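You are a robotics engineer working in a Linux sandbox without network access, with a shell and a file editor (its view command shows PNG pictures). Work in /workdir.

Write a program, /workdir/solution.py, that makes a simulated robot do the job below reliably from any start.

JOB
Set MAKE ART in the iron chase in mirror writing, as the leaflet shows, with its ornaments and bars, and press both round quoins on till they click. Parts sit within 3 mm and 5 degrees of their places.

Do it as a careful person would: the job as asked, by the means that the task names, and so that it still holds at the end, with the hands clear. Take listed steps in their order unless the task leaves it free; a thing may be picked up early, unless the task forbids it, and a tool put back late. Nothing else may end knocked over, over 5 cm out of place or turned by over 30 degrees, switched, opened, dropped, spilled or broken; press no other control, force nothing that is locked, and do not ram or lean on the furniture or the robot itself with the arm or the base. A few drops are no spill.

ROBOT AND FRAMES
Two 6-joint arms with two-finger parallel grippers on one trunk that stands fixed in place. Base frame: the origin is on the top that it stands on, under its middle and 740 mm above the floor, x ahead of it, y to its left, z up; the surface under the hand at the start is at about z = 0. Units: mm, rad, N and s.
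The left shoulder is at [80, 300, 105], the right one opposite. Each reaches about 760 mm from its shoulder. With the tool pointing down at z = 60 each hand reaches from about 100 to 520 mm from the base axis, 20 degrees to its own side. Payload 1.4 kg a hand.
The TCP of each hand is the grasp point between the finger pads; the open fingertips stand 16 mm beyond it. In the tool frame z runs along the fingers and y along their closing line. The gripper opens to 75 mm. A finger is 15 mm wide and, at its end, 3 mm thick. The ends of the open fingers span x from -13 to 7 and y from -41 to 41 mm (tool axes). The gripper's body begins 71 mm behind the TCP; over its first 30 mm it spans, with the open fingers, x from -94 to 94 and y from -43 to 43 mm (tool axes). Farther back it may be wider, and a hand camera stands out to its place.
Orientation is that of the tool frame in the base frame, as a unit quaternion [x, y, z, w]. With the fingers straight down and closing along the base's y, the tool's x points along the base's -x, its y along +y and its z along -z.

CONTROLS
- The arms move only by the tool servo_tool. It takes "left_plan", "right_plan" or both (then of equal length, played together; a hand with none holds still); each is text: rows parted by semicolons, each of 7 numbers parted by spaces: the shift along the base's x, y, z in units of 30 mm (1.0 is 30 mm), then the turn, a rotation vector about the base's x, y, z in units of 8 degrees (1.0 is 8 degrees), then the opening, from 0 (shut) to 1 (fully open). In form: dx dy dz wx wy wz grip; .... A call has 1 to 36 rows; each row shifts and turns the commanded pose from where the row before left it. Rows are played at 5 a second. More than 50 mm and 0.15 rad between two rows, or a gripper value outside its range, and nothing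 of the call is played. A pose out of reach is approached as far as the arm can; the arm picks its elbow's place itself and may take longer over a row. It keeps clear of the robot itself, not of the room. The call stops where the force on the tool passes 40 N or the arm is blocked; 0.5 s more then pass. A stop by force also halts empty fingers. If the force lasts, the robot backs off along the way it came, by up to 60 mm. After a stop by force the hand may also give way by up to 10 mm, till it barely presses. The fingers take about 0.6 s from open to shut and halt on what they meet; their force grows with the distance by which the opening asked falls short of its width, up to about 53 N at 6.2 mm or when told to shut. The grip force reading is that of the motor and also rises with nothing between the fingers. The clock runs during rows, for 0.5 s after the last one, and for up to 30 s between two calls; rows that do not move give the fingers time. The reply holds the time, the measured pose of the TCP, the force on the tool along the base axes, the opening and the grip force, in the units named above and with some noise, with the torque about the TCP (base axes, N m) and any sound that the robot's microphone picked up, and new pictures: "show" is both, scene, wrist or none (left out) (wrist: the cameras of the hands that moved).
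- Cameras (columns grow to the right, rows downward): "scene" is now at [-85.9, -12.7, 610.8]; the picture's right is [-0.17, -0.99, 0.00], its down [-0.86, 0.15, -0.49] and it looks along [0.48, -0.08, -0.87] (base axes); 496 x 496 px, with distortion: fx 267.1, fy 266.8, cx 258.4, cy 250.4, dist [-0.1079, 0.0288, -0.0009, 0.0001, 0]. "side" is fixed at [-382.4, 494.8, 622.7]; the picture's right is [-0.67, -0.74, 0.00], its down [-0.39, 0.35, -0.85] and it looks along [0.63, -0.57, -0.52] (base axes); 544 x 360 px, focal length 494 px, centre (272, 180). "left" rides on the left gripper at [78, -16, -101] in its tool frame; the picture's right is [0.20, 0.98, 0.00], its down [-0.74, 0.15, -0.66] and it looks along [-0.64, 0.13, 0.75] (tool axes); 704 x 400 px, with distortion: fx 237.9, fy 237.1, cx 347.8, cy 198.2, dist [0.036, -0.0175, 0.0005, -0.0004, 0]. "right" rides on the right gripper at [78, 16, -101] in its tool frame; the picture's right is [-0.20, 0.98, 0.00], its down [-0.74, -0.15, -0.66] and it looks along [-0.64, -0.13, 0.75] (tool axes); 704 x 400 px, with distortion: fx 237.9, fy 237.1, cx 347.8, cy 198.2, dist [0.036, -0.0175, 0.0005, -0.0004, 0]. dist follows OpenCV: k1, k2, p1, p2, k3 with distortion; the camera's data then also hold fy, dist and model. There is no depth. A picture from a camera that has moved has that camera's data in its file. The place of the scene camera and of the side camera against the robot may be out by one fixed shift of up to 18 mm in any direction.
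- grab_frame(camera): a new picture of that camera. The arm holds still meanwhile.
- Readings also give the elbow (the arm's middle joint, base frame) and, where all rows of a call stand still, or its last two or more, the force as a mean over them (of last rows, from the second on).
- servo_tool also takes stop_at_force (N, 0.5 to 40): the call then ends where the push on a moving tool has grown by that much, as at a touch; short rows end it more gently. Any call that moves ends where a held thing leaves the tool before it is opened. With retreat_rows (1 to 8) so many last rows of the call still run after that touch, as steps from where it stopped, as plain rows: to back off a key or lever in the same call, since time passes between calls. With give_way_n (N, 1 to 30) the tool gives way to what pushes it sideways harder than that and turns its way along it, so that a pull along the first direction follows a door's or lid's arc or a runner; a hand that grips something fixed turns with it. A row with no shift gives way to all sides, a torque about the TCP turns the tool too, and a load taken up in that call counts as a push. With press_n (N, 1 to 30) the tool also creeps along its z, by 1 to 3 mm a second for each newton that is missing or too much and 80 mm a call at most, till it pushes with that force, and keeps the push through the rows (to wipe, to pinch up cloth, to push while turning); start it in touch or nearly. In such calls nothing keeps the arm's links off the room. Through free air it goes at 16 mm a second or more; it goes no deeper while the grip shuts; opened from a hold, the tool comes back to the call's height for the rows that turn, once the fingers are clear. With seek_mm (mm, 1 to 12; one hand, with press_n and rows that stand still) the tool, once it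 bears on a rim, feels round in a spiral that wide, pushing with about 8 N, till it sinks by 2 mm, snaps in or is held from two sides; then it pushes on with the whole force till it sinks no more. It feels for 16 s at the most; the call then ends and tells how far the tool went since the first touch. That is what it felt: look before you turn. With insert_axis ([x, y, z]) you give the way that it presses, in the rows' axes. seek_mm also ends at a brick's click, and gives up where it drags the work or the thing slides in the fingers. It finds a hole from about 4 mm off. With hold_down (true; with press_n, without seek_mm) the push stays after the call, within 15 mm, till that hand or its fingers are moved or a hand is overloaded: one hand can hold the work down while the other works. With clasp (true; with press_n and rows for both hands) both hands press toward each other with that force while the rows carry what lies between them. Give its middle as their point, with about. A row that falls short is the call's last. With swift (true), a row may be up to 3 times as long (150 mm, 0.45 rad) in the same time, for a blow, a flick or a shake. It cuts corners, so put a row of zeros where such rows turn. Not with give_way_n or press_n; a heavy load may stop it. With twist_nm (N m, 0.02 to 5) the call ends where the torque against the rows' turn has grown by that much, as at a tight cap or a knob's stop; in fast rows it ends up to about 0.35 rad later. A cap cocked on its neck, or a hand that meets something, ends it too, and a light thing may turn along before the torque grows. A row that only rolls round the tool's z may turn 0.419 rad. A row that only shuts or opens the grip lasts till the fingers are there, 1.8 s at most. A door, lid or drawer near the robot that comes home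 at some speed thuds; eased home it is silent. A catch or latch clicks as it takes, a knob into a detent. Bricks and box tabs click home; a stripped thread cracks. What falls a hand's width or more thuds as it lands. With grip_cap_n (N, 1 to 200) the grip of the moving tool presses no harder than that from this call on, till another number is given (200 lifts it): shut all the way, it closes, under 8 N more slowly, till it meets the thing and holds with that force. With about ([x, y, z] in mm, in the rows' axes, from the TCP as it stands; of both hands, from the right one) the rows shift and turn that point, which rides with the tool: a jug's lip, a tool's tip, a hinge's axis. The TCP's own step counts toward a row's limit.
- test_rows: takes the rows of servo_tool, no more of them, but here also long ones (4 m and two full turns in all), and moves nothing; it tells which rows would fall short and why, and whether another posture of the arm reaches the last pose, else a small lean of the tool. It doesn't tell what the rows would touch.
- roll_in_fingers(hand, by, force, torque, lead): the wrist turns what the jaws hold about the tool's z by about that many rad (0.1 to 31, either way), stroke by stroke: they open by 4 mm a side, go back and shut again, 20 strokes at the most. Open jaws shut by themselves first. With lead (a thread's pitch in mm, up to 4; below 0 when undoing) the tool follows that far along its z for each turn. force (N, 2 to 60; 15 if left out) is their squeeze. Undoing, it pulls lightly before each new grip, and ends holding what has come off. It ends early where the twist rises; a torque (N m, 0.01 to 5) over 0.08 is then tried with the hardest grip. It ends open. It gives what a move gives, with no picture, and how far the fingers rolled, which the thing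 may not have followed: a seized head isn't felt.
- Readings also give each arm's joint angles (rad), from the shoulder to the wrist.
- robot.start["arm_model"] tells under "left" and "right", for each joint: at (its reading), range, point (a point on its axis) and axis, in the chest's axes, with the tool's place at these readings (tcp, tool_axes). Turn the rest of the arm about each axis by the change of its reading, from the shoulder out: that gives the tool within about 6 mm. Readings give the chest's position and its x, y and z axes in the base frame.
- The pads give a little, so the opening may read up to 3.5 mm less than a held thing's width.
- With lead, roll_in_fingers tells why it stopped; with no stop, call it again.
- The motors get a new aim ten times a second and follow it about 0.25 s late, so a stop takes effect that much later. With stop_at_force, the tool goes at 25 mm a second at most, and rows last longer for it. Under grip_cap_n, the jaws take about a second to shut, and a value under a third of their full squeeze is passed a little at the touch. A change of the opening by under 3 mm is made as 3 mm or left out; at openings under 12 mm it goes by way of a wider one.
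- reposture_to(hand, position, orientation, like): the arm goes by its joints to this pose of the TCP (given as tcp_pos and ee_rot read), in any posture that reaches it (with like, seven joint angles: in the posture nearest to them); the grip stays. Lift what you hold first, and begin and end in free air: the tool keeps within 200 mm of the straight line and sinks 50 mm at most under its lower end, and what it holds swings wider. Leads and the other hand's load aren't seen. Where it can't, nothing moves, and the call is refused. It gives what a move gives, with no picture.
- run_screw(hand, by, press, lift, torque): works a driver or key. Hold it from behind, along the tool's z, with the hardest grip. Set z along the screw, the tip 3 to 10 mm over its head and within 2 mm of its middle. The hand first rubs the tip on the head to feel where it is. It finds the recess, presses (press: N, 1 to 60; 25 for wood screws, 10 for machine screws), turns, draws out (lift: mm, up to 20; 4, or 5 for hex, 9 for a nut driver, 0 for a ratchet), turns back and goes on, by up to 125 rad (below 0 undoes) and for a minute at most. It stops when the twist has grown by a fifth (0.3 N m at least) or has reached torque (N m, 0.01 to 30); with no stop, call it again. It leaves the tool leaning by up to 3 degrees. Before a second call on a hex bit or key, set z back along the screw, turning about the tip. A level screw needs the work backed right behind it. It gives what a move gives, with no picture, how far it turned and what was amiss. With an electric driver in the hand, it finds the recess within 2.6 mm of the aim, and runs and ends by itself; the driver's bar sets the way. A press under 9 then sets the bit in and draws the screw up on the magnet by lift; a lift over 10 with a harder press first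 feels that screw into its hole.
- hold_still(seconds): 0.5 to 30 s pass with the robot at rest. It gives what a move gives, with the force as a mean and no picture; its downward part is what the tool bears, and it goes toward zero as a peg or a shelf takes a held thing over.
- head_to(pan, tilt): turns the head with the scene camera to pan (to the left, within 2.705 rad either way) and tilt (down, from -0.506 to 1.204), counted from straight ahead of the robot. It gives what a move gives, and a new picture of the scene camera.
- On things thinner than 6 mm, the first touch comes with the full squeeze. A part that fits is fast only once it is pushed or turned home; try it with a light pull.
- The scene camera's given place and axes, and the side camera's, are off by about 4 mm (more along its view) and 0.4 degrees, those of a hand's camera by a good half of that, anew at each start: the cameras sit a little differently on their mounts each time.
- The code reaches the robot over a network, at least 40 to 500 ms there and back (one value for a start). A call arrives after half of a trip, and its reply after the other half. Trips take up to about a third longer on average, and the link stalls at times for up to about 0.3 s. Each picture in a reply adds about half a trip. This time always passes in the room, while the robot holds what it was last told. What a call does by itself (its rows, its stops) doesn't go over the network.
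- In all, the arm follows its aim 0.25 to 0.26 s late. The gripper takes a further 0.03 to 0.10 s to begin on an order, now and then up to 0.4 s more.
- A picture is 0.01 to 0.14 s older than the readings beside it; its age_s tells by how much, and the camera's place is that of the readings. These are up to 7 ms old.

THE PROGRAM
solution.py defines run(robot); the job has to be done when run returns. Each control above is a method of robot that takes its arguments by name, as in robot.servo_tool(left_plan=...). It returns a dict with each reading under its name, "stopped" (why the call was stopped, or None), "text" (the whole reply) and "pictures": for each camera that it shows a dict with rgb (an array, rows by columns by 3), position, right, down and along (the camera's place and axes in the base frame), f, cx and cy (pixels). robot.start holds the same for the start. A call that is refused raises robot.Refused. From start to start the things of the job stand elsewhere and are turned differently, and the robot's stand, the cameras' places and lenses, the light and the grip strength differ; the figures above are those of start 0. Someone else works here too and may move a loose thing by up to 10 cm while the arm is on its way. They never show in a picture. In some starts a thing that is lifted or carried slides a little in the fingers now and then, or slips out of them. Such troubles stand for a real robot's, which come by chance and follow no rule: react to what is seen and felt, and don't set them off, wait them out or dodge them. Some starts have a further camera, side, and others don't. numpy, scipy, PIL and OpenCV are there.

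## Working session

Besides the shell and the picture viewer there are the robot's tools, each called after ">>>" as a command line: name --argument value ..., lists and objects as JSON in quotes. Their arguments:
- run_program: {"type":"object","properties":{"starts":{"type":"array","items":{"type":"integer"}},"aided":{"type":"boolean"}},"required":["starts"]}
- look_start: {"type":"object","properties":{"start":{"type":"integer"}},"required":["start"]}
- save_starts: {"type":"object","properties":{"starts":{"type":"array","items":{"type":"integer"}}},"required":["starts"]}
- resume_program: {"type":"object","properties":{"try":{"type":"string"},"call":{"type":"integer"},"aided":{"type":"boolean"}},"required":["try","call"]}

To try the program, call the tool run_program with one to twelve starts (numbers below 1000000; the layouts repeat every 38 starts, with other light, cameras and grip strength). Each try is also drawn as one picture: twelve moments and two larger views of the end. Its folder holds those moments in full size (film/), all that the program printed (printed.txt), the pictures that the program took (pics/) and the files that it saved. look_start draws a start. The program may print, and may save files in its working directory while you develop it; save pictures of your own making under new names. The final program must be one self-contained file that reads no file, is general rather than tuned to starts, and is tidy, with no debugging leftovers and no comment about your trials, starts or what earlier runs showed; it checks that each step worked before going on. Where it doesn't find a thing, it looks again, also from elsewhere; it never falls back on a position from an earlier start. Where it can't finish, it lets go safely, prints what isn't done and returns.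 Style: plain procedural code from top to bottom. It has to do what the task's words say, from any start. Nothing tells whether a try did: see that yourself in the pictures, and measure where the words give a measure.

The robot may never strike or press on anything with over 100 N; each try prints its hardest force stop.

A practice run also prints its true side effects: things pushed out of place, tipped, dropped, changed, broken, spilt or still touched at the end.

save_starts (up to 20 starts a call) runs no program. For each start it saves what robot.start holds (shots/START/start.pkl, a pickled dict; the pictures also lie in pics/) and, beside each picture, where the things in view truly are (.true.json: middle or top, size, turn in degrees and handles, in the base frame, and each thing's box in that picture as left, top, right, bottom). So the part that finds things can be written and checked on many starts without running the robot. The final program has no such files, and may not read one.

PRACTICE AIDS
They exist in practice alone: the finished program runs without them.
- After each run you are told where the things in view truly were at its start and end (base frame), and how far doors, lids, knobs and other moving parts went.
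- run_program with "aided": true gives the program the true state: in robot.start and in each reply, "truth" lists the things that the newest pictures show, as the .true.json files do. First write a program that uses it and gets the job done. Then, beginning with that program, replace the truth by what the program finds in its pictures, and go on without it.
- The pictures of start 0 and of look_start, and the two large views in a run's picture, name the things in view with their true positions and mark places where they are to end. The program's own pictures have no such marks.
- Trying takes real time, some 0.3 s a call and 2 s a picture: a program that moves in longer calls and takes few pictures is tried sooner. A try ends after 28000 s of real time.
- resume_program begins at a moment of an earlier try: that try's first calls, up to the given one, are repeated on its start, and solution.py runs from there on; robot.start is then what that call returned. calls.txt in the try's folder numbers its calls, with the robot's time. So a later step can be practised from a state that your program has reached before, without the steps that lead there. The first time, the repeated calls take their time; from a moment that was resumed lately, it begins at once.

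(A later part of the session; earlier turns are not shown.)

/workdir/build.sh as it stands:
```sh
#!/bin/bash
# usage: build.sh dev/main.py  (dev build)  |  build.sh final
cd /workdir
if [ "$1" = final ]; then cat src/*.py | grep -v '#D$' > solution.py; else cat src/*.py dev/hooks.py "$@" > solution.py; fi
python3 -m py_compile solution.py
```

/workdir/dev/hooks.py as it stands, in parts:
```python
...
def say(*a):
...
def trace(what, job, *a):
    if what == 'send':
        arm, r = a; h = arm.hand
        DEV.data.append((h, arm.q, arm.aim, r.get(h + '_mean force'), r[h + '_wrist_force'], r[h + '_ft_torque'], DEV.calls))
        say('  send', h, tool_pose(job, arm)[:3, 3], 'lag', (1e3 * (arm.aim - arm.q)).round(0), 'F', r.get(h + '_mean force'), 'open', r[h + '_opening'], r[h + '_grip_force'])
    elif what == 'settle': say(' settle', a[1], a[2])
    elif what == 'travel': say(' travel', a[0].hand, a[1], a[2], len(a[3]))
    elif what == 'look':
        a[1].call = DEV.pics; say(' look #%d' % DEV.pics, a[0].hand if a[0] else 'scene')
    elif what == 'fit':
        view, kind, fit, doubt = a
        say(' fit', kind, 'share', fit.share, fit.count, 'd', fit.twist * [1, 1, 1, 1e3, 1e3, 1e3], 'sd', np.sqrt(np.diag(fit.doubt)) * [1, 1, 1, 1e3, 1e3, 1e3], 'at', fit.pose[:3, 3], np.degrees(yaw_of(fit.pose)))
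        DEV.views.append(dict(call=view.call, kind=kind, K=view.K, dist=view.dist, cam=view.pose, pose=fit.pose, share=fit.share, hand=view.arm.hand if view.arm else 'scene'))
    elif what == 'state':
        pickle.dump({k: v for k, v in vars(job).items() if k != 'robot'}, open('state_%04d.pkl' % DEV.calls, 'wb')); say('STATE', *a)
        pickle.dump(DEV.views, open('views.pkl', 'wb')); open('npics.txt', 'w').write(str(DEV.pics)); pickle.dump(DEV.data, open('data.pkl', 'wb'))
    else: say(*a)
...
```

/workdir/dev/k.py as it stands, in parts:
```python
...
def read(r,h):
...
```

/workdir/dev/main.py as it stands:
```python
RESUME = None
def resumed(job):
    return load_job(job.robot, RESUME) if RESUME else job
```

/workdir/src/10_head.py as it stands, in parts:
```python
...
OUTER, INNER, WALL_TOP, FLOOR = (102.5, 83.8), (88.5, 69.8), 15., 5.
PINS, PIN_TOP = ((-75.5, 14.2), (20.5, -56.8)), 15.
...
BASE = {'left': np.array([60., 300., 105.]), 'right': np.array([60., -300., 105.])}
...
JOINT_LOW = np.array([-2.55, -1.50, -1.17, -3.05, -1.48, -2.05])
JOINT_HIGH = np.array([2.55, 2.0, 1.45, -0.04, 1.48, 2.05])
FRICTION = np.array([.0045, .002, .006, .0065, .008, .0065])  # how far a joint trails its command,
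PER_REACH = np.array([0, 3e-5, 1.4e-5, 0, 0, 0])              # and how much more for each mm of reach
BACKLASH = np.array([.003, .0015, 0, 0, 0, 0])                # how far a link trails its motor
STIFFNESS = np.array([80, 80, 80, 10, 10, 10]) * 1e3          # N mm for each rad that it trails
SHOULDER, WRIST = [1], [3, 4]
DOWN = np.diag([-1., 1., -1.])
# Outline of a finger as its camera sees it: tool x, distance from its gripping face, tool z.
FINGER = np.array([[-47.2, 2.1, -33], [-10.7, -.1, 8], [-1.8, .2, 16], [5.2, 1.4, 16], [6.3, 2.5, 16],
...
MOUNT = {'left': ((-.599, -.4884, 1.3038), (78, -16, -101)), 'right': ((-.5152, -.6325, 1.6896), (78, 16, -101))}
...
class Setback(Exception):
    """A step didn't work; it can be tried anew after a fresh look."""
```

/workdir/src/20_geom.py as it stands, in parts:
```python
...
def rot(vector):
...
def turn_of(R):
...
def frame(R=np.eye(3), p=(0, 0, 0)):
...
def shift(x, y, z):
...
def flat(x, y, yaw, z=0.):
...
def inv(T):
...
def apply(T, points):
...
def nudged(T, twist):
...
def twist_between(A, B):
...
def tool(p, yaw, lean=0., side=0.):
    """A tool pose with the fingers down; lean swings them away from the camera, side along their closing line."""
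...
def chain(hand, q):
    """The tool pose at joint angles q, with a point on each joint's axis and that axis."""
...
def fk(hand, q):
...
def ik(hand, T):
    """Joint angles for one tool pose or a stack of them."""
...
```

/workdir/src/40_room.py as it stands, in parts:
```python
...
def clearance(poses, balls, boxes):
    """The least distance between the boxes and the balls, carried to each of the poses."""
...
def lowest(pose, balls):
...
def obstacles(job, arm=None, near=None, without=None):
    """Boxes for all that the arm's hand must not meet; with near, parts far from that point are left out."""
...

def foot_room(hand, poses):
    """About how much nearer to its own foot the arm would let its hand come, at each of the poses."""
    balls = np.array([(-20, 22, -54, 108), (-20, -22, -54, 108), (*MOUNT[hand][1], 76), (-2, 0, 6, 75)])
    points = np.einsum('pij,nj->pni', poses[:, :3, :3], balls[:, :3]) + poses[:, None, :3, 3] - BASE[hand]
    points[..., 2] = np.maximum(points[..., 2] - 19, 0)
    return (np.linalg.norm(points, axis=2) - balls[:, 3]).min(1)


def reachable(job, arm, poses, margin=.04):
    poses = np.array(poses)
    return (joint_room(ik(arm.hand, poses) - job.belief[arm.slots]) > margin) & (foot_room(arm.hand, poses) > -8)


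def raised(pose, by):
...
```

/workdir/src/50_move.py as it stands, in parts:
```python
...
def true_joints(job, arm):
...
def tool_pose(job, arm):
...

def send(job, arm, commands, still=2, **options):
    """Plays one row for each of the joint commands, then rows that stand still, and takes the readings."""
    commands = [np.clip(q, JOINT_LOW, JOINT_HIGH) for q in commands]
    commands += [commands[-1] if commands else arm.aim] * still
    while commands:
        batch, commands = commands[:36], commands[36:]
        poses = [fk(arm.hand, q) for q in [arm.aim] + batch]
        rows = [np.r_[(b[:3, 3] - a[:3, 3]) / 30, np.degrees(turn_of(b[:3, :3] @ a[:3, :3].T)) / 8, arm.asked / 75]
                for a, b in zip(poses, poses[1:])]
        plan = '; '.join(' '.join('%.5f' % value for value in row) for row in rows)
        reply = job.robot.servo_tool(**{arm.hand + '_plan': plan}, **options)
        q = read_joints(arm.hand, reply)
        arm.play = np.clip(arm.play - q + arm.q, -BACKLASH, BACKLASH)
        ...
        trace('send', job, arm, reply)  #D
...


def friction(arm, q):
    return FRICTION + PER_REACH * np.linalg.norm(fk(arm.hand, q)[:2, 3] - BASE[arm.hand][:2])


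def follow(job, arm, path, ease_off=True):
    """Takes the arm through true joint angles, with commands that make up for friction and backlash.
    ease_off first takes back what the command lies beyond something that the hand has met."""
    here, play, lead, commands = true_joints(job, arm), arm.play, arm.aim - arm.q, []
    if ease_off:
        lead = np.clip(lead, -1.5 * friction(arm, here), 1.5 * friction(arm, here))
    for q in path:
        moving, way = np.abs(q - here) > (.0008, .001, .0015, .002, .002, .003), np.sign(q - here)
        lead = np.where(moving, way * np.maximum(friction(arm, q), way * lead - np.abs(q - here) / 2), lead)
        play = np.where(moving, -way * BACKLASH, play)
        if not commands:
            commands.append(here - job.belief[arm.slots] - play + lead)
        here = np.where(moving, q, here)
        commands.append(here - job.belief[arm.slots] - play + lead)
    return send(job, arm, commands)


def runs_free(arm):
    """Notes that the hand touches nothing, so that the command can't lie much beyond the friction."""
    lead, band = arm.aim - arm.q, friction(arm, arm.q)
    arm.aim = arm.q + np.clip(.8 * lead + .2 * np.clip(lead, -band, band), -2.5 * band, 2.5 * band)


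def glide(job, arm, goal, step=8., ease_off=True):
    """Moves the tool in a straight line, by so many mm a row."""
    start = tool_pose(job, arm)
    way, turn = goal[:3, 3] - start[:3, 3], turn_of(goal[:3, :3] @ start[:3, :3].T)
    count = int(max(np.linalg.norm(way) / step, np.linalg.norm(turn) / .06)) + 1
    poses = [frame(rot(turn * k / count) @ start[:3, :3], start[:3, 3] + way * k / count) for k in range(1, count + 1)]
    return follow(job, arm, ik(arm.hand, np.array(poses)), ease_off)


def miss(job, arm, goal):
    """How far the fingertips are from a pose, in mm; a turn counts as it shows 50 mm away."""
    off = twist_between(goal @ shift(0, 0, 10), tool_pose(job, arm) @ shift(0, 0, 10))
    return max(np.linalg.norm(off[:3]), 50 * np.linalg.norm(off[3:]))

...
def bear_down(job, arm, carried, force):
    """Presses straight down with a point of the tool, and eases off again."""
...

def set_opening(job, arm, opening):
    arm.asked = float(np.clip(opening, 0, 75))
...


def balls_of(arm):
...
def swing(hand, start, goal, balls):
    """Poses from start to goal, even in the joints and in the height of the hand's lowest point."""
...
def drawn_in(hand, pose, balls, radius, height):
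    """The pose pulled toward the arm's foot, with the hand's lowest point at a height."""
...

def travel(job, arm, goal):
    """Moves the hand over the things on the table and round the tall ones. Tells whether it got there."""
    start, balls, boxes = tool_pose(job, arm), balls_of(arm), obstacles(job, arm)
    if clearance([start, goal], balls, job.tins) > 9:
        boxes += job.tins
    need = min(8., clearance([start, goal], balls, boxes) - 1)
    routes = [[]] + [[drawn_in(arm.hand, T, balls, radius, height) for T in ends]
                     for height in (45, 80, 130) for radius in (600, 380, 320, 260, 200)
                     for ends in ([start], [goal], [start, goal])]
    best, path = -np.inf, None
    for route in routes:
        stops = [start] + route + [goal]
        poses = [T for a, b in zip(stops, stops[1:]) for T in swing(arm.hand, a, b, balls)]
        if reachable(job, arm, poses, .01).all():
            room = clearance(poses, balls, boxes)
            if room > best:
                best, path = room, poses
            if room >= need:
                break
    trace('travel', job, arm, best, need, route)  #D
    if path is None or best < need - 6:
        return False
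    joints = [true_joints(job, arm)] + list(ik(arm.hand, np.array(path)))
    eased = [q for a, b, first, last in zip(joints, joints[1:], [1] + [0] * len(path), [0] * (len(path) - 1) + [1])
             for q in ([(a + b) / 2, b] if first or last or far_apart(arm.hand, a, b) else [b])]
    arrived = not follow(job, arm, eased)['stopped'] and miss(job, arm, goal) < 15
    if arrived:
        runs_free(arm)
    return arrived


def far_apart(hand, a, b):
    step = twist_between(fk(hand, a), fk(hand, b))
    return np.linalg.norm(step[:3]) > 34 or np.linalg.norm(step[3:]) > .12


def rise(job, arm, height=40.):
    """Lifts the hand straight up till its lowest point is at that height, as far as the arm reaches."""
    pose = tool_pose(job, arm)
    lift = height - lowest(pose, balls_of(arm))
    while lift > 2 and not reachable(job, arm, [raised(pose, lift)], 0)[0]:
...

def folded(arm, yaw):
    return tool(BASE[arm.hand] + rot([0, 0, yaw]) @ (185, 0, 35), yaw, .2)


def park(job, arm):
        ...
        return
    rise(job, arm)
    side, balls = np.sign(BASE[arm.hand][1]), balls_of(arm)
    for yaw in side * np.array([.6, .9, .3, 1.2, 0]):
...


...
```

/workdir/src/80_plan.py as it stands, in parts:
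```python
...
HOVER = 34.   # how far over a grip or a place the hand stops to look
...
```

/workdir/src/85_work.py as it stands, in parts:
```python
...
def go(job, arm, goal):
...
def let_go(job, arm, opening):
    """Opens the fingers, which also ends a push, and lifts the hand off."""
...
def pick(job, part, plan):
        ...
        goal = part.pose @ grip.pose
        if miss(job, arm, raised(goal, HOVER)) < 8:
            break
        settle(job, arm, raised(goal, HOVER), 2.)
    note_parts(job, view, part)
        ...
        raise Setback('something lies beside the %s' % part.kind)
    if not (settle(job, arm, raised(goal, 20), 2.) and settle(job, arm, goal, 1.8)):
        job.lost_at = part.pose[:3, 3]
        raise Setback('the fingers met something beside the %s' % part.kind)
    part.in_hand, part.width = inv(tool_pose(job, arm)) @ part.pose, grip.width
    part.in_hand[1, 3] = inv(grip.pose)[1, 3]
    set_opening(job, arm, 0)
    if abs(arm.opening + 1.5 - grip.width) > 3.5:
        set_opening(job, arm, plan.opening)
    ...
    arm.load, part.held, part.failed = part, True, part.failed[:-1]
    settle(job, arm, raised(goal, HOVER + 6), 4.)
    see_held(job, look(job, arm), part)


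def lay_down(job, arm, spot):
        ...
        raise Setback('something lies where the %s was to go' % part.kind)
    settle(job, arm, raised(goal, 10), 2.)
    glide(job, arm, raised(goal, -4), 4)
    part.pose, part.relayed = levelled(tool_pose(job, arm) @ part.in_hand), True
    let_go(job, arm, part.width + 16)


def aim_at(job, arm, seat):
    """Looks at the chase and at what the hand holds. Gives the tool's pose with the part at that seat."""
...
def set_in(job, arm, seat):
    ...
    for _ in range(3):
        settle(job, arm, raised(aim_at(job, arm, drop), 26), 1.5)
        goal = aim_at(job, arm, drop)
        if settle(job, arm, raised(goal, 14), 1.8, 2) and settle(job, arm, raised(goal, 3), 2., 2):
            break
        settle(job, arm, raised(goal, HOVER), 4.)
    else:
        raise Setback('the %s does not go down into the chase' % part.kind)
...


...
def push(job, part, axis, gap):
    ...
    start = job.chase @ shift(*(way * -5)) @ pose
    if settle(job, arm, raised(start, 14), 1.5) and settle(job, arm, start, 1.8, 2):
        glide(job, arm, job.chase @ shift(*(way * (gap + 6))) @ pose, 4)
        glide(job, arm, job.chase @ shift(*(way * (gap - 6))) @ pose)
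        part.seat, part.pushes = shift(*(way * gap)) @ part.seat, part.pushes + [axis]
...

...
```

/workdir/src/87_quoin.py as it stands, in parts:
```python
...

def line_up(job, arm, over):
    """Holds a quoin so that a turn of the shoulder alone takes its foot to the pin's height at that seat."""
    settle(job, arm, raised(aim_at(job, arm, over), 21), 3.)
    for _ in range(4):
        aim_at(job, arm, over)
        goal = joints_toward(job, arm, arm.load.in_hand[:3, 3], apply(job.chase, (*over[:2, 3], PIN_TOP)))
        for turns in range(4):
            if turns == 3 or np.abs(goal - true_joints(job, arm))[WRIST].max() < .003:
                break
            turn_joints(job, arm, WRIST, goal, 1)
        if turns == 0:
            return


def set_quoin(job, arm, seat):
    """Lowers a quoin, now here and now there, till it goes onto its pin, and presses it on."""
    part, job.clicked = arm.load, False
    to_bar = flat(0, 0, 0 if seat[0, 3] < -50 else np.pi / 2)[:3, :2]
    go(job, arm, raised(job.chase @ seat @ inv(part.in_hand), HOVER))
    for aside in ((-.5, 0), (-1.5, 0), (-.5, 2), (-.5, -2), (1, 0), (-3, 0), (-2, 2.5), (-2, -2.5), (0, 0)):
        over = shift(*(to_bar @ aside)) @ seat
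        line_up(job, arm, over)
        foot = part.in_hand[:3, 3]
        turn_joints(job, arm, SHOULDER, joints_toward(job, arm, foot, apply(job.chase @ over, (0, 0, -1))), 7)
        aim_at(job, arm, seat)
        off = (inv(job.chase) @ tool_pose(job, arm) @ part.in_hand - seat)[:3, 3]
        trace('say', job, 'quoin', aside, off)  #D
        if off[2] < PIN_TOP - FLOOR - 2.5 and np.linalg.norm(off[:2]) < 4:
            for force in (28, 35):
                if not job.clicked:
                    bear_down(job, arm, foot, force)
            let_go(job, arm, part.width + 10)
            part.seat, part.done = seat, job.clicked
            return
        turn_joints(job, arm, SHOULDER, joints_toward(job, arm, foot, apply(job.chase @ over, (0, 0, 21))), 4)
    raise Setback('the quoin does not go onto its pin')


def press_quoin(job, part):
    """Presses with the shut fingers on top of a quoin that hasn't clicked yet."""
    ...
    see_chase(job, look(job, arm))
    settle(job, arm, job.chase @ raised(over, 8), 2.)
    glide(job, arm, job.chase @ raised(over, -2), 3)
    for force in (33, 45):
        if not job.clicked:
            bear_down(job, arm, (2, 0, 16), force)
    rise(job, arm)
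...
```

```bash
cd /workdir && python3 - <<'E'
def sub(path, old, new, count=1):
    s=open(path).read(); assert old in s, (path, old); open(path,'w').write(s.replace(old,new,count))
def between(path, a, b, new):
    s=open(path).read(); i=s.index(a); j=s.index(b,i); open(path,'w').write(s[:i]+new+s[j:])
between('src/10_head.py','FRICTION = ','BACKLASH','''# How far a joint's command has to lead it, backward and forward, and how much more for each mm of reach.
FRICTION = np.array([[-.0045, -.002, -.009, -.008, -.006, -.0065], [.0045, .006, .008, .005, .006, .0065]])
PER_REACH = np.array([[0, -3.6e-5, 0, 0, 0, 0], [0, 1.1e-5, 1.4e-5, 0, 0, 0]])
''')
between('src/10_head.py','BACKLASH','DOWN = ','''BACKLASH = np.array([.003, .0015, 0, 0, 0, 0])         # how far a link trails its motor
STIFFNESS = np.array([80, 80, 80, 10, 10, 10]) * 1e3   # N mm for each rad that a joint is held off its command
SHOULDER, WRIST = [1], [3, 4, 5]
TIP = np.array([0., 0., 18.])
''')
between('src/40_room.py','def foot_room','def reachable','''def foot_room(hand, poses):
    """About how much nearer to the foot of an arm the robot would let this hand come, at each of the poses."""
    balls = np.array([(-20, 22, -54, 108), (-20, -22, -54, 108), (*MOUNT[hand][1], 76), (-2, 0, 6, 75)])
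    points = np.einsum('pij,nj->pni', poses[:, :3, :3], balls[:, :3]) + poses[:, None, :3, 3]
    points -= np.where(points[..., 1:2] > 0, BASE['left'], BASE['right'])
    points[..., 2] = np.maximum(points[..., 2] - 19, 0)
    return (np.linalg.norm(points, axis=2) - balls[:, 3]).min(1)


''')
M='src/50_move.py'
sub(M,'''    commands = [np.clip(q, JOINT_LOW, JOINT_HIGH) for q in commands]
    commands += [commands[-1] if commands else arm.aim] * still
''','''    stops = [arm.aim] + [np.clip(q, JOINT_LOW, JOINT_HIGH) for q in commands]
    commands = [q for a, b in zip(stops, stops[1:]) for q in np.linspace(a, b, rows_for(arm.hand, a, b) + 1)[1:]]
    commands += [stops[-1]] * still
''')
sub(M,'def send(job','''def rows_for(hand, a, b):
    step = twist_between(fk(hand, a), fk(hand, b))
    return int(max(np.linalg.norm(step[:3]) / 38, np.linalg.norm(step[3:]) / .125)) + 1


def send(job''')
between(M,'def friction','def set_opening','''def friction(arm, q):
    return FRICTION + PER_REACH * np.linalg.norm(fk(arm.hand, q)[:2, 3] - BASE[arm.hand][:2])


def follow(job, arm, path, ease_off=True):
    """Takes the arm through true joint angles, with commands that make up for friction and backlash.
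    ease_off first takes back what the command lies beyond something that the hand has met."""
    here, play, lead, commands = true_joints(job, arm), arm.play, arm.aim - arm.q, []
    if ease_off:
        lead = np.clip(lead, *1.5 * friction(arm, here))
    for q in path:
        step, (back, forth) = q - here, friction(arm, q)
        moving = np.abs(step) > (.0008, .001, .0015, .0015, .002, .003)
        needed = np.where(step > 0, np.maximum(forth, lead - step / 2), np.minimum(back, lead - step / 2))
        lead, play = np.where(moving, needed, lead), np.where(moving, -np.sign(step) * BACKLASH, play)
        if not commands:
            commands.append(here - job.belief[arm.slots] - play + lead)
        here = np.where(moving, q, here)
        commands.append(here - job.belief[arm.slots] - play + lead)
    return send(job, arm, commands)


def runs_free(arm):
    """Notes that the hand touches nothing, so that the command can't lie much beyond the friction."""
    lead, band = arm.aim - arm.q, friction(arm, arm.q)
    arm.aim = arm.q + np.clip(.8 * lead + .2 * np.clip(lead, *band), *2.5 * band)


def straight(hand, start, goal, step):
    """Joint angles along the straight line between two poses of the tool, so many mm apart."""
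    way, turn = goal[:3, 3] - start[:3, 3], turn_of(goal[:3, :3] @ start[:3, :3].T)
    count = int(max(np.linalg.norm(way) / step, np.linalg.norm(turn) / .06)) + 1
    return list(ik(hand, np.array([frame(rot(turn * share) @ start[:3, :3], start[:3, 3] + way * share)
                                   for share in np.linspace(0, 1, count + 1)[1:]])))


def glide(job, arm, goal, step=8., ease_off=True):
    return follow(job, arm, straight(arm.hand, tool_pose(job, arm), goal, step), ease_off)


def fine_joints(hand, q, goal, slack=0.):
    """Joint angles that give the fingertips their place and turn in goal while base and elbow stay as in q, and
    the shoulder too if that leaves the height within slack. The hand tilts a little, but as friction holds those
    joints fast, the move ends more exactly than one of all joints."""
    for which in (WRIST, WRIST + SHOULDER):
        found = q.copy()
        for _ in range(4):
            pose, origins, axes = chain(hand, found)
            tip = apply(pose, TIP)
            off = np.r_[turn_of(goal[:3, :3] @ pose[:3, :3].T)[2], apply(goal, TIP) - tip]
            slopes = np.c_[axes[:, 2], np.cross(axes, tip - origins)][which, :len(which)]
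            found[which] += np.clip(np.linalg.solve(slopes.T, off[:len(which)]), -.2, .2)
        if abs(off[3]) < slack:
            break
    return found


def above(arm, goal, up):
    """The pose so far over the goal from which a fine move gets there without a tilt."""
    return fk(arm.hand, fine_joints(arm.hand, ik(arm.hand, goal), raised(goal, up)))


def creep(job, arm, goal, which=SHOULDER + WRIST, slack=0., ease_off=True):
    """Makes a fine move, or only the share that some joints have in it."""
    here = true_joints(job, arm)
    there = np.where(np.isin(range(6), which), fine_joints(arm.hand, here, goal, slack), here)
    rows = int(np.linalg.norm((fk(arm.hand, there) - fk(arm.hand, here))[:3, 3]) / 4) + 1
    return follow(job, arm, np.linspace(here, there, rows + 1)[1:], ease_off)


def miss(job, arm, goal):
    """How far the fingertips are from a pose, sideways and upward. A turn counts as it shows 50 mm away."""
    pose = tool_pose(job, arm)
    off, turn = apply(pose, TIP) - apply(goal, TIP), turn_of(pose[:3, :3] @ goal[:3, :3].T)
    return max(np.linalg.norm(off[:2]), 50 * abs(turn[2])), off[2]


def settle(job, arm, goal, within, slack=2.5):
    """Moves the tool to a pose and corrects it by the readings. Tells whether it got there or met something."""
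    for attempt in range(6):
        aside, over = miss(job, arm, goal)
        fine = fine_joints(arm.hand, true_joints(job, arm), goal, slack)
        near = np.linalg.norm(twist_between(goal, fk(arm.hand, fine))[3:]) < .03 + .008 * attempt
        trace('settle', job, arm, attempt, aside, over, near)  #D
        if near and aside < within + .3 * attempt and abs(over) < slack + .2 * attempt:
            return True
        if attempt == 5 or attempt > 0 and over > slack + (6.5 if attempt == 1 else 2.5):
            trace('say', job, 'BLOCKED' if attempt < 5 else 'UNSETTLED', aside, over)  #D
            return aside < within + 3 and abs(over) < slack + 2.5
        if near:
            reply = creep(job, arm, goal, slack=slack, ease_off=attempt == 0)
        else:
            reply = glide(job, arm, goal, ease_off=attempt == 0)
        if reply['stopped']:
            return False


def bear(job, arm, point, force):
    """Pushes with a point of the tool with a force, given along the base's axes, and eases off again."""
    pose, origins, axes = chain(arm.hand, true_joints(job, arm))
    lead = np.cross(axes, apply(pose, point) - origins) @ force / STIFFNESS
    ramp = list(np.linspace(0, 1, int(np.linalg.norm(force) / 3) + 4)[1:])
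    rest = arm.q + np.clip(arm.aim - arm.q, *friction(arm, arm.q))
    send(job, arm, [rest + share * lead for share in ramp + [1] * 4 + ramp[::-2]] + [arm.q])


''')
between(M,'def travel','def folded','''def travel(job, arm, goal):
    """Moves the hand over the things on the table and round the tall ones. Tells whether it got there."""
    start, balls = tool_pose(job, arm), balls_of(arm)
    berths = [(boxes, min(wanted, clearance([start, goal], balls, boxes) - 1))
              for boxes, wanted in ((obstacles(job, arm), 8), (job.furniture, 28), (job.tins, 8))]
    routes = [[]] + [[drawn_in(arm.hand, T, balls, radius, height) for T in ends]
                     for height in (45, 80, 130) for radius in (600, 380, 320, 260, 200)
                     for ends in ([start], [goal], [start, goal])]
    best, path = -np.inf, None
    for route in routes:
        stops = [start] + route + [goal]
        poses = [T for a, b in zip(stops, stops[1:]) for T in swing(arm.hand, a, b, balls)]
        if reachable(job, arm, poses, .01).all():
            spare = min((clearance(poses, balls, boxes) - berth) / max(berth, 8) for boxes, berth in berths)
            if spare > best:
                best, path = spare, poses
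            if spare >= 0:
                break
    trace('travel', job, arm, best, [round(berth) for _, berth in berths], route)  #D
    if best < -.7:
        return False
    joints = [true_joints(job, arm)] + list(ik(arm.hand, np.array(path)))
    eased = [np.mean(joints[:2], 0)] + joints[1:-1] + [np.mean(joints[-2:], 0), joints[-1]]
    arrived = not follow(job, arm, eased)['stopped'] and np.abs(miss(job, arm, goal)).max() < 15
    if arrived:
        runs_free(arm)
    return arrived


def rise(job, arm, height=40.):
    """Lifts the hand straight up till its lowest point is at that height, at first by a fine move."""
    for short in (2, 6):
        here, pose = true_joints(job, arm), tool_pose(job, arm)
        lift = height - lowest(pose, balls_of(arm))
        if lift > short:
            far = lift > 18 and reachable(job, arm, [raised(pose, lift)], .01)[0]
            first = fine_joints(arm.hand, here, raised(pose, 15 if far else lift))
            rest = straight(arm.hand, fk(arm.hand, first), raised(pose, lift), 10) if far else []
            follow(job, arm, list(np.linspace(here, first, 4)[1:]) + rest)


''')
W='src/85_work.py'
sub(W,'''        if miss(job, arm, raised(goal, HOVER)) < 8:
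            break
        settle(job, arm, raised(goal, HOVER), 2.)''','''        if miss(job, arm, goal)[0] < 8:
            break
        settle(job, arm, raised(goal, HOVER), 3., 5.)''')
sub(W,"settle(job, arm, raised(goal, 20), 2.) and settle(job, arm, goal, 1.8)","settle(job, arm, above(arm, goal, 20), 1.5, 4.) and settle(job, arm, goal, 1.5)")
sub(W,"    settle(job, arm, raised(goal, HOVER + 6), 4.)\n","    rise(job, arm)\n")
sub(W,'''    settle(job, arm, raised(goal, 10), 2.)
    glide(job, arm, raised(goal, -4), 4)
''','''    settle(job, arm, above(arm, goal, 12), 3., 4.)
    creep(job, arm, raised(goal, -4))
''')
sub(W,'''        settle(job, arm, raised(aim_at(job, arm, drop), 26), 1.5)
        goal = aim_at(job, arm, drop)
        if settle(job, arm, raised(goal, 14), 1.8, 2) and settle(job, arm, raised(goal, 3), 2., 2):
            break
        settle(job, arm, raised(goal, HOVER), 4.)
''','''        settle(job, arm, above(arm, aim_at(job, arm, drop), 27), 3., 4.)
        goal = aim_at(job, arm, drop)
        if settle(job, arm, above(arm, goal, 27), 1., 5.) and settle(job, arm, above(arm, goal, 3), 2.):
            break
        rise(job, arm)
''')
sub(W,'''    if settle(job, arm, raised(start, 14), 1.5) and settle(job, arm, start, 1.8, 2):
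        glide(job, arm, job.chase @ shift(*(way * (gap + 6))) @ pose, 4)
''','''    if settle(job, arm, above(arm, start, 17), 1.2, 4.) and settle(job, arm, start, 2.):
        glide(job, arm, job.chase @ shift(*(way * (gap + 2))) @ pose, 4)
        bear(job, arm, TIP, 2.5 * job.chase[:3, axis])
''')
Q='src/87_quoin.py'
between(Q,'def line_up','def press_quoin','''def line_up(job, arm, over):
    """Holds a quoin so that a turn of the shoulder alone takes it to a pose in the chase."""
    settle(job, arm, above(arm, aim_at(job, arm, over), 11), 3., 3.)
    for _ in range(4):
        goal = aim_at(job, arm, over)
        for turns in range(4):
            here = true_joints(job, arm)
            if turns == 3 or np.abs(fine_joints(arm.hand, here, goal) - here)[WRIST[:2]].max() < .003:
                break
            creep(job, arm, goal, WRIST, ease_off=False)
        if turns == 0:
            break
    return goal


def set_quoin(job, arm, seat):
    """Lowers a quoin, now here and now there, till it goes onto its pin, and presses it on."""
    part, job.clicked, pin = arm.load, False, PIN_TOP - FLOOR
    to_bar = flat(0, 0, 0 if seat[0, 3] < -50 else np.pi / 2)
    go(job, arm, raised(job.chase @ seat @ inv(part.in_hand), HOVER))
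    for aside in ((-.7, 0), (-1.5, 0), (-.5, 2), (-.5, -2), (1, 0), (-3, 0), (-2, 2.5), (-2, -2.5), (0, 0)):
        goal = line_up(job, arm, shift(*apply(to_bar, (*aside, pin))) @ seat)
        creep(job, arm, raised(goal, -pin - 1), SHOULDER)
        off = apply(inv(aim_at(job, arm, seat) @ part.in_hand) @ tool_pose(job, arm), part.in_hand[:3, 3])
        trace('say', job, 'quoin', aside, off)  #D
        if off[2] < pin - 2.5 and np.linalg.norm(off[:2]) < 4:
            for force in (26, 33):
                if not job.clicked:
                    bear(job, arm, part.in_hand[:3, 3], (0, 0, -force))
            let_go(job, arm, part.width + 10)
            part.seat, part.done = seat, job.clicked
            return
        creep(job, arm, raised(goal, 11), SHOULDER)
    raise Setback('the quoin does not go onto its pin')


''')
sub(Q,'''    settle(job, arm, job.chase @ raised(over, 8), 2.)
    glide(job, arm, job.chase @ raised(over, -2), 3)
''','''    settle(job, arm, above(arm, job.chase @ over, 12), 1.5)
    creep(job, arm, job.chase @ raised(over, -3))
''')
sub(Q,"bear_down(job, arm, (2, 0, 16), force)","bear(job, arm, (2, 0, 16), (0, 0, -force))")
sub('dev/hooks.py',"say(' settle', a[1], a[2])","say(' settle', *a[1:])")
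E
./build.sh dev/main.py; grep -n "miss(\|far_apart\|joints_toward\|turn_joints\|bear_down" src/*.py
```

```text
src/50_move.py:137:def miss(job, arm, goal):
src/50_move.py:147:        aside, over = miss(job, arm, goal)
src/50_move.py:225:    arrived = not follow(job, arm, eased)['stopped'] and np.abs(miss(job, arm, goal)).max() < 15
src/85_work.py:36:        if miss(job, arm, goal)[0] < 8:
```

```bash
cd /workdir && python3 - <<'E'
p='src/85_work.py';s=open(p).read()
old=s[s.index("    part.in_hand, part.width = inv(tool_pose"):s.index("    set_opening(job, arm, 0)\n")]
s=s.replace(old,"""    off = twist_between(goal, tool_pose(job, arm)) * (1, 0, 1, 0, 1, 0)
    part.in_hand, part.width = inv(nudged(grip.pose, off)), grip.width
""")
open(p,'w').write(s)
E
cat > dev/ed.py <<'E'
def sub(path, old, new, count=1):
    s=open(path).read(); assert old in s, (path, old); open(path,'w').write(s.replace(old,new,count))
def between(path, a, b, new):
    s=open(path).read(); i=s.index(a); j=s.index(b,i) if b else len(s); open(path,'w').write(s[:i]+new+s[j:])
E
./build.sh dev/main.py; python3 - <<'E'
import os;os.chdir('/workdir')
exec(open('dev/lib.py').read())
arm=Record(hand='left')
for p,lean in (((400,300,20),0),((240,300,20),0),((190,300,20),-.6),((650,400,20),.6),((300,0,20),.2)):
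    g=tool(p,np.arctan2(p[1]-300,p[0]-60)+.7*(abs(lean)<.3),lean);a=above(arm,g,20)
    print(p,apply(a,TIP)-apply(g,TIP),np.degrees(twist_between(g,a)[3:]),ik('left',a)-ik('left',g))
E
```

```text
(400, 300, 20) [-0.  0. 20.] [ 1.3 -1.8 -0. ] [-0.   -0.06  0.    0.02  0.    0.  ]
(240, 300, 20) [-0. -0. 20.] [ 2.35 -3.68 -0.  ] [-0.   -0.12  0.    0.04 -0.    0.  ]
(190, 300, 20) [-0.  0. 20.] [ 0.   -3.38  0.  ] [ 0.   -0.11 -0.    0.05  0.    0.  ]
(650, 400, 20) [ 0.  0. 20.] [-0.  -1.3 -0. ] [ 0.   -0.04  0.    0.01 -0.   -0.  ]
(300, 0, 20) [ 0. -0. 20.] [ 1.26 -1.58 -0.26] [ 0.   -0.06  0.    0.02 -0.    0.  ]
```

>>> run_program --starts '[4,3,5,11,12,14]' --aided false

```text
start 4: the program ran to its end; ended at 1444 s after 659 calls; force stops 0; side effects: none; picture: runs/027_start4/film.png
truly, at the start (base frame, mm): iron chase middle [364.0, 12.0, 8.0], turned 146.0 degrees; letter m block middle [558.0, 315.0, 12.0], turned 114.0 degrees; letter a block middle [421.0, 445.0, 12.0], turned -90.0 degrees; letter k block middle [388.0, 205.0, 12.0], turned -35.0 degrees; letter e block middle [293.0, 225.0, 12.0], turned -112.0 degrees; diamond ornament block middle [384.0, 300.0, 12.0], turned -10.0 degrees; letter a block middle [596.0, 248.0, 12.0], turned -116.0 degrees; letter r block middle [259.0, 384.0, 12.0], turned -63.0 degrees; letter t block middle [640.0, 437.0, 12.0], turned 144.0 degrees; tree ornament block middle [531.0, 445.0, 12.0], turned -114.0 degrees; long spacing bar middle [99.0, -52.0, 7.0], turned -120.0 degrees; long spacing bar middle [175.0, -78.0, 7.0], turned 34.0 degrees; side bar middle [234.0, 152.0, 7.0], turned -57.0 degrees; round quoin middle [191.0, 80.0, 10.0], turned -66.0 degrees; round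 quoin middle [197.0, -221.0, 10.0], turned 65.0 degrees; leaflet middle [484.0, -220.0, 133.0], turned -134.0 degrees
truly, at the end (base frame, mm): iron chase middle [364.0, 12.0, 8.0], turned 146.0 degrees; letter m block middle [280.0, 10.0, 17.0], turned 146.0 degrees; letter a block middle [310.0, -11.0, 17.0], turned 146.0 degrees; letter k block middle [338.0, -30.0, 17.0], turned 146.0 degrees; letter e block middle [364.0, -47.0, 17.0], turned 146.0 degrees; diamond ornament block middle [303.0, 62.0, 17.0], turned -34.0 degrees; letter a block middle [325.0, 47.0, 17.0], turned 146.0 degrees; letter r block middle [352.0, 29.0, 17.0], turned 146.0 degrees; letter t block middle [378.0, 11.0, 17.0], turned 146.0 degrees; tree ornament block middle [398.0, -3.0, 17.0], turned 146.0 degrees; long spacing bar middle [335.0, 6.0, 12.0], turned -34.0 degrees; long spacing bar middle [367.0, 53.0, 12.0], turned 146.0 degrees; side bar middle [401.0, -31.0, 12.0], turned -125.0 degrees; round quoin middle [379.0, 70.0, 15.0], turned -39.0 degrees; round quoin middle [419.0, -42.0, 15.0], turned -152.0 degrees; leaflet middle [484.0, -220.0, 133.0], turned -134.0 degrees

start 3: the program ran to its end; ended at 1411 s after 743 calls; force stops 0; side effects: none; picture: runs/027_start3/film.png
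truly, at the start (base frame, mm): iron chase middle [313.0, 120.0, 8.0], turned -6.0 degrees; letter m block middle [133.0, 421.0, 12.0], turned 54.0 degrees; letter a block middle [322.0, 306.0, 12.0], turned 92.0 degrees; letter k block middle [389.0, 465.0, 12.0], turned 143.0 degrees; letter e block middle [487.0, 182.0, 12.0], turned -19.0 degrees; diamond ornament block middle [150.0, 329.0, 12.0], turned 103.0 degrees; letter a block middle [530.0, 404.0, 12.0], turned 66.0 degrees; letter r block middle [93.0, 112.0, 12.0], turned -9.0 degrees; letter t block middle [314.0, 485.0, 12.0], turned -51.0 degrees; tree ornament block middle [477.0, 20.0, 12.0], turned 25.0 degrees; long spacing bar middle [138.0, -153.0, 7.0], turned -107.0 degrees; long spacing bar middle [416.0, -290.0, 7.0], turned 154.0 degrees; side bar middle [291.0, -71.0, 7.0], turned -163.0 degrees; round quoin middle [450.0, -125.0, 10.0], turned 109.0 degrees; round quoin middle [471.0, -56.0, 10.0], turned 78.0 degrees; leaflet middle [647.0, 65.0, 133.0], turned -91.0 degrees
truly, at the end (base frame, mm): iron chase middle [313.0, 120.0, 8.0], turned -6.0 degrees; letter m block middle [386.0, 161.0, 17.0], turned -6.0 degrees; letter a block middle [349.0, 165.0, 17.0], turned -6.0 degrees; letter k block middle [316.0, 169.0, 17.0], turned -6.0 degrees; letter e block middle [286.0, 172.0, 17.0], turned -6.0 degrees; diamond ornament block middle [390.0, 104.0, 17.0], turned -6.0 degrees; letter a block middle [364.0, 107.0, 17.0], turned -6.0 degrees; letter r block middle [331.0, 111.0, 17.0], turned -6.0 degrees; letter t block middle [299.0, 114.0, 17.0], turned -6.0 degrees; tree ornament block middle [275.0, 117.0, 17.0], turned -6.0 degrees; long spacing bar middle [336.0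, 138.0, 16.0], turned -6.0 degrees; long spacing bar middle [330.0, 83.0, 12.0], turned 174.0 degrees; side bar middle [260.0, 137.0, 12.0], turned -97.0 degrees; round quoin middle [239.0, 142.0, 15.0], turned -18.0 degrees; round quoin middle [327.0, 61.0, 15.0], turned 136.0 degrees
Trying again: the fingers met something beside the long bar

start 5: the program ran to its end; ended at 1397 s after 649 calls; force stops 0; side effects: none; picture: runs/027_start5/film.png
truly, at the start (base frame, mm): iron chase middle [303.0, 223.0, 8.0], turned -94.0 degrees; letter m block middle [402.0, 375.0, 12.0], turned 114.0 degrees; letter a block middle [362.0, 488.0, 12.0], turned 54.0 degrees; letter k block middle [239.0, 408.0, 12.0], turned 127.0 degrees; letter e block middle [444.0, 235.0, 12.0], turned -110.0 degrees; diamond ornament block middle [181.0, 474.0, 12.0], turned -32.0 degrees; letter a block middle [454.0, 535.0, 12.0], turned -34.0 degrees; letter r block middle [331.0, 639.0, 12.0], turned -144.0 degrees; letter t block middle [165.0, 378.0, 12.0], turned -41.0 degrees; tree ornament block middle [172.0, 249.0, 12.0], turned -63.0 degrees; long spacing bar middle [318.0, -24.0, 7.0], turned 160.0 degrees; long spacing bar middle [105.0, -30.0, 7.0], turned -126.0 degrees; side bar middle [89.0, 120.0, 7.0], turned -36.0 degrees; round quoin middle [279.0, 75.0, 10.0], turned 12.0 degrees; round quoin middle [329.0, -166.0, 10.0], turned 78.0 degrees; ink tin middle [634.0, 670.0, 28.0], turned 0.0 degrees
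truly, at the end (base frame, mm): iron chase middle [303.0, 223.0, 8.0], turned -94.0 degrees; letter m block middle [347.0, 151.0, 17.0], turned -94.0 degrees; letter a block middle [350.0, 188.0, 17.0], turned -94.0 degrees; letter k block middle [352.0, 221.0, 17.0], turned -94.0 degrees; letter e block middle [355.0, 251.0, 17.0], turned -94.0 degrees; diamond ornament block middle [290.0, 145.0, 17.0], turned 86.0 degrees; letter a block middle [292.0, 171.0, 17.0], turned -94.0 degrees; letter r block middle [295.0, 204.0, 17.0], turned -94.0 degrees; letter t block middle [297.0, 235.0, 17.0], turned -94.0 degrees; tree ornament block middle [299.0, 262.0, 17.0], turned -95.0 degrees; long spacing bar middle [267.0, 205.0, 12.0], turned -94.0 degrees; long spacing bar middle [323.0, 201.0, 12.0], turned 86.0 degrees; side bar middle [322.0, 276.0, 12.0], turned -5.0 degrees; round quoin middle [323.0, 297.0, 15.0], turned -106.0 degrees; round quoin middle [245.0, 207.0, 15.0], turned 140.0 degrees; leaflet middle [595.0, 221.0, 133.0], turned -94.0 degrees
Trying again: lost sight of the K

start 11: the program ran to its end; ended at 1348 s after 627 calls; force stops 0; side effects: none; picture: runs/027_start11/film.png
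truly, at the start (base frame, mm): iron chase middle [320.0, 36.0, 8.0], turned -135.0 degrees; letter m block middle [348.0, 232.0, 12.0], turned 28.0 degrees; letter a block middle [485.0, 282.0, 12.0], turned 43.0 degrees; letter k block middle [519.0, 227.0, 12.0], turned -11.0 degrees; letter e block middle [553.0, 164.0, 12.0], turned 64.0 degrees; diamond ornament block middle [401.0, 183.0, 12.0], turned 2.0 degrees; letter a block middle [501.0, 377.0, 12.0], turned 65.0 degrees; letter r block middle [258.0, 203.0, 12.0], turned -121.0 degrees; letter t block middle [669.0, 292.0, 12.0], turned 103.0 degrees; tree ornament block middle [615.0, 122.0, 12.0], turned 56.0 degrees; long spacing bar middle [57.0, -75.0, 7.0], turned -112.0 degrees; long spacing bar middle [141.0, -150.0, 7.0], turned -110.0 degrees; side bar middle [221.0, -318.0, 7.0], turned -28.0 degrees; round quoin middle [223.0, -241.0, 10.0], turned 120.0 degrees; round quoin middle [351.0, -104.0, 10.0], turned 33.0 degrees; leaflet middle [525.0, -140.0, 133.0], turned -129.0 degrees
truly, at the end (base frame, mm): iron chase middle [241.0, 33.0, 8.0], turned -136.0 degrees; letter m block middle [225.0, -50.0, 17.0], turned -136.0 degrees; letter a block middle [198.0, 2.0, 17.0], turned -136.0 degrees; letter k block middle [276.0, -1.0, 17.0], turned -136.0 degrees; letter e block middle [298.0, 20.0, 17.0], turned -136.0 degrees; diamond ornament block middle [179.0, -17.0, 17.0], turned -136.0 degrees; letter a block middle [252.0, -25.0, 17.0], turned -136.0 degrees; letter r block middle [222.0, 24.0, 17.0], turned -136.0 degrees; letter t block middle [244.0, 46.0, 17.0], turned -136.0 degrees; tree ornament block middle [262.0, 64.0, 17.0], turned -136.0 degrees; long spacing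 bar middle [201.0, 43.0, 16.0], turned -136.0 degrees; long spacing bar middle [240.0, 3.0, 12.0], turned -136.0 degrees; side bar middle [290.0, 60.0, 12.0], turned -47.0 degrees; round quoin middle [187.0, 59.0, 15.0], turned 128.0 degrees; round quoin middle [305.0, 75.0, 15.0], turned -58.0 degrees; leaflet middle [530.0, -142.0, 133.0], turned -127.0 degrees

start 12: the program ran to its end; ended at 1537 s after 644 calls; force stops 0; side effects: none; picture: runs/027_start12/film.png
truly, at the start (base frame, mm): iron chase middle [338.0, -131.0, 8.0], turned -94.0 degrees; letter m block middle [369.0, 94.0, 12.0], turned -148.0 degrees; letter a block middle [566.0, 111.0, 12.0], turned 179.0 degrees; letter k block middle [559.0, -5.0, 12.0], turned 36.0 degrees; letter e block middle [195.0, 285.0, 12.0], turned -32.0 degrees; diamond ornament block middle [301.0, 49.0, 12.0], turned 15.0 degrees; letter a block middle [323.0, 172.0, 12.0], turned 179.0 degrees; letter r block middle [250.0, 189.0, 12.0], turned -61.0 degrees; letter t block middle [107.0, 25.0, 12.0], turned 93.0 degrees; tree ornament block middle [480.0, -102.0, 12.0], turned 91.0 degrees; long spacing bar middle [315.0, -345.0, 7.0], turned -161.0 degrees; long spacing bar middle [277.0, -273.0, 7.0], turned 180.0 degrees; side bar middle [137.0, -122.0, 7.0], turned 88.0 degrees; round quoin middle [196.0, -419.0, 10.0], turned -126.0 degrees; round quoin middle [419.0, -394.0, 10.0], turned -122.0 degrees; leaflet middle [644.0, -271.0, 133.0], turned -96.0 degrees
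truly, at the end (base frame, mm): iron chase middle [338.0, -131.0, 8.0], turned -94.0 degrees; letter m block middle [382.0, -203.0, 17.0], turned -94.0 degrees; letter a block middle [327.0, -183.0, 17.0], turned -94.0 degrees; letter k block middle [387.0, -133.0, 17.0], turned -94.0 degrees; letter e block middle [389.0, -102.0, 17.0], turned -94.0 degrees; diamond ornament block middle [326.0, -209.0, 17.0], turned 86.0 degrees; letter a block middle [385.0, -166.0, 17.0], turned -94.0 degrees; letter r block middle [329.0, -150.0, 17.0], turned -94.0 degrees; letter t block middle [331.0, -118.0, 17.0], turned -94.0 degrees; tree ornament block middle [333.0, -93.0, 17.0], turned -94.0 degrees; long spacing bar middle [357.0, -153.0, 12.0], turned -94.0 degrees; long spacing bar middle [301.0, -149.0, 12.0], turned -94.0 degrees; side bar middle [356.0, -78.0, 12.0], turned -4.0 degrees; round quoin middle [280.0, -148.0, 15.0], turned 164.0 degrees; round quoin middle [357.0, -57.0, 15.0], turned -122.0 degrees; leaflet middle [644.0, -271.0, 133.0], turned -96.0 degrees
Trying again: lost sight of the M

start 14: the program ran to its end; ended at 1383 s after 681 calls; force stops 0; side effects: none; picture: runs/027_start14/film.png
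truly, at the start (base frame, mm): iron chase middle [313.0, -203.0, 8.0], turned 10.0 degrees; letter m block middle [469.0, -174.0, 12.0], turned 12.0 degrees; letter a block middle [338.0, -35.0, 12.0], turned 55.0 degrees; letter k block middle [403.0, -22.0, 12.0], turned 93.0 degrees; letter e block middle [142.0, -145.0, 12.0], turned -169.0 degrees; diamond ornament block middle [159.0, -276.0, 12.0], turned -98.0 degrees; letter a block middle [163.0, 203.0, 12.0], turned 110.0 degrees; letter r block middle [509.0, 65.0, 12.0], turned 29.0 degrees; letter t block middle [483.0, 174.0, 12.0], turned 147.0 degrees; tree ornament block middle [112.0, -40.0, 12.0], turned 5.0 degrees; long spacing bar middle [238.0, -395.0, 7.0], turned -118.0 degrees; long spacing bar middle [328.0, -439.0, 7.0], turned -92.0 degrees; side bar middle [410.0, -430.0, 7.0], turned 177.0 degrees; round quoin middle [436.0, -598.0, 10.0], turned 94.0 degrees; round quoin middle [489.0, -339.0, 10.0], turned -134.0 degrees; leaflet middle [654.0, -170.0, 133.0], turned -93.0 degrees
truly, at the end (base frame, mm): iron chase middle [313.0, -203.0, 8.0], turned 10.0 degrees; letter m block middle [372.0, -142.0, 17.0], turned 10.0 degrees; letter a block middle [336.0, -149.0, 17.0], turned 10.0 degrees; letter k block middle [303.0, -155.0, 17.0], turned 10.0 degrees; letter e block middle [273.0, -160.0, 17.0], turned 10.0 degrees; diamond ornament block middle [392.0, -196.0, 17.0], turned -170.0 degrees; letter a block middle [366.0, -200.0, 17.0], turned 10.0 degrees; letter r block middle [333.0, -206.0, 17.0], turned 10.0 degrees; letter t block middle [303.0, -212.0, 17.0], turned 10.0 degrees; tree ornament block middle [278.0, -216.0, 17.0], turned 10.0 degrees; long spacing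 bar middle [330.0, -178.0, 12.0], turned -170.0 degrees; long spacing bar middle [340.0, -234.0, 12.0], turned 10.0 degrees; side bar middle [257.0, -199.0, 12.0], turned -81.0 degrees; round quoin middle [343.0, -255.0, 15.0], turned -51.0 degrees; round quoin middle [236.0, -202.0, 15.0], turned -42.0 degrees
Trying again: the fingers met something beside the A
```

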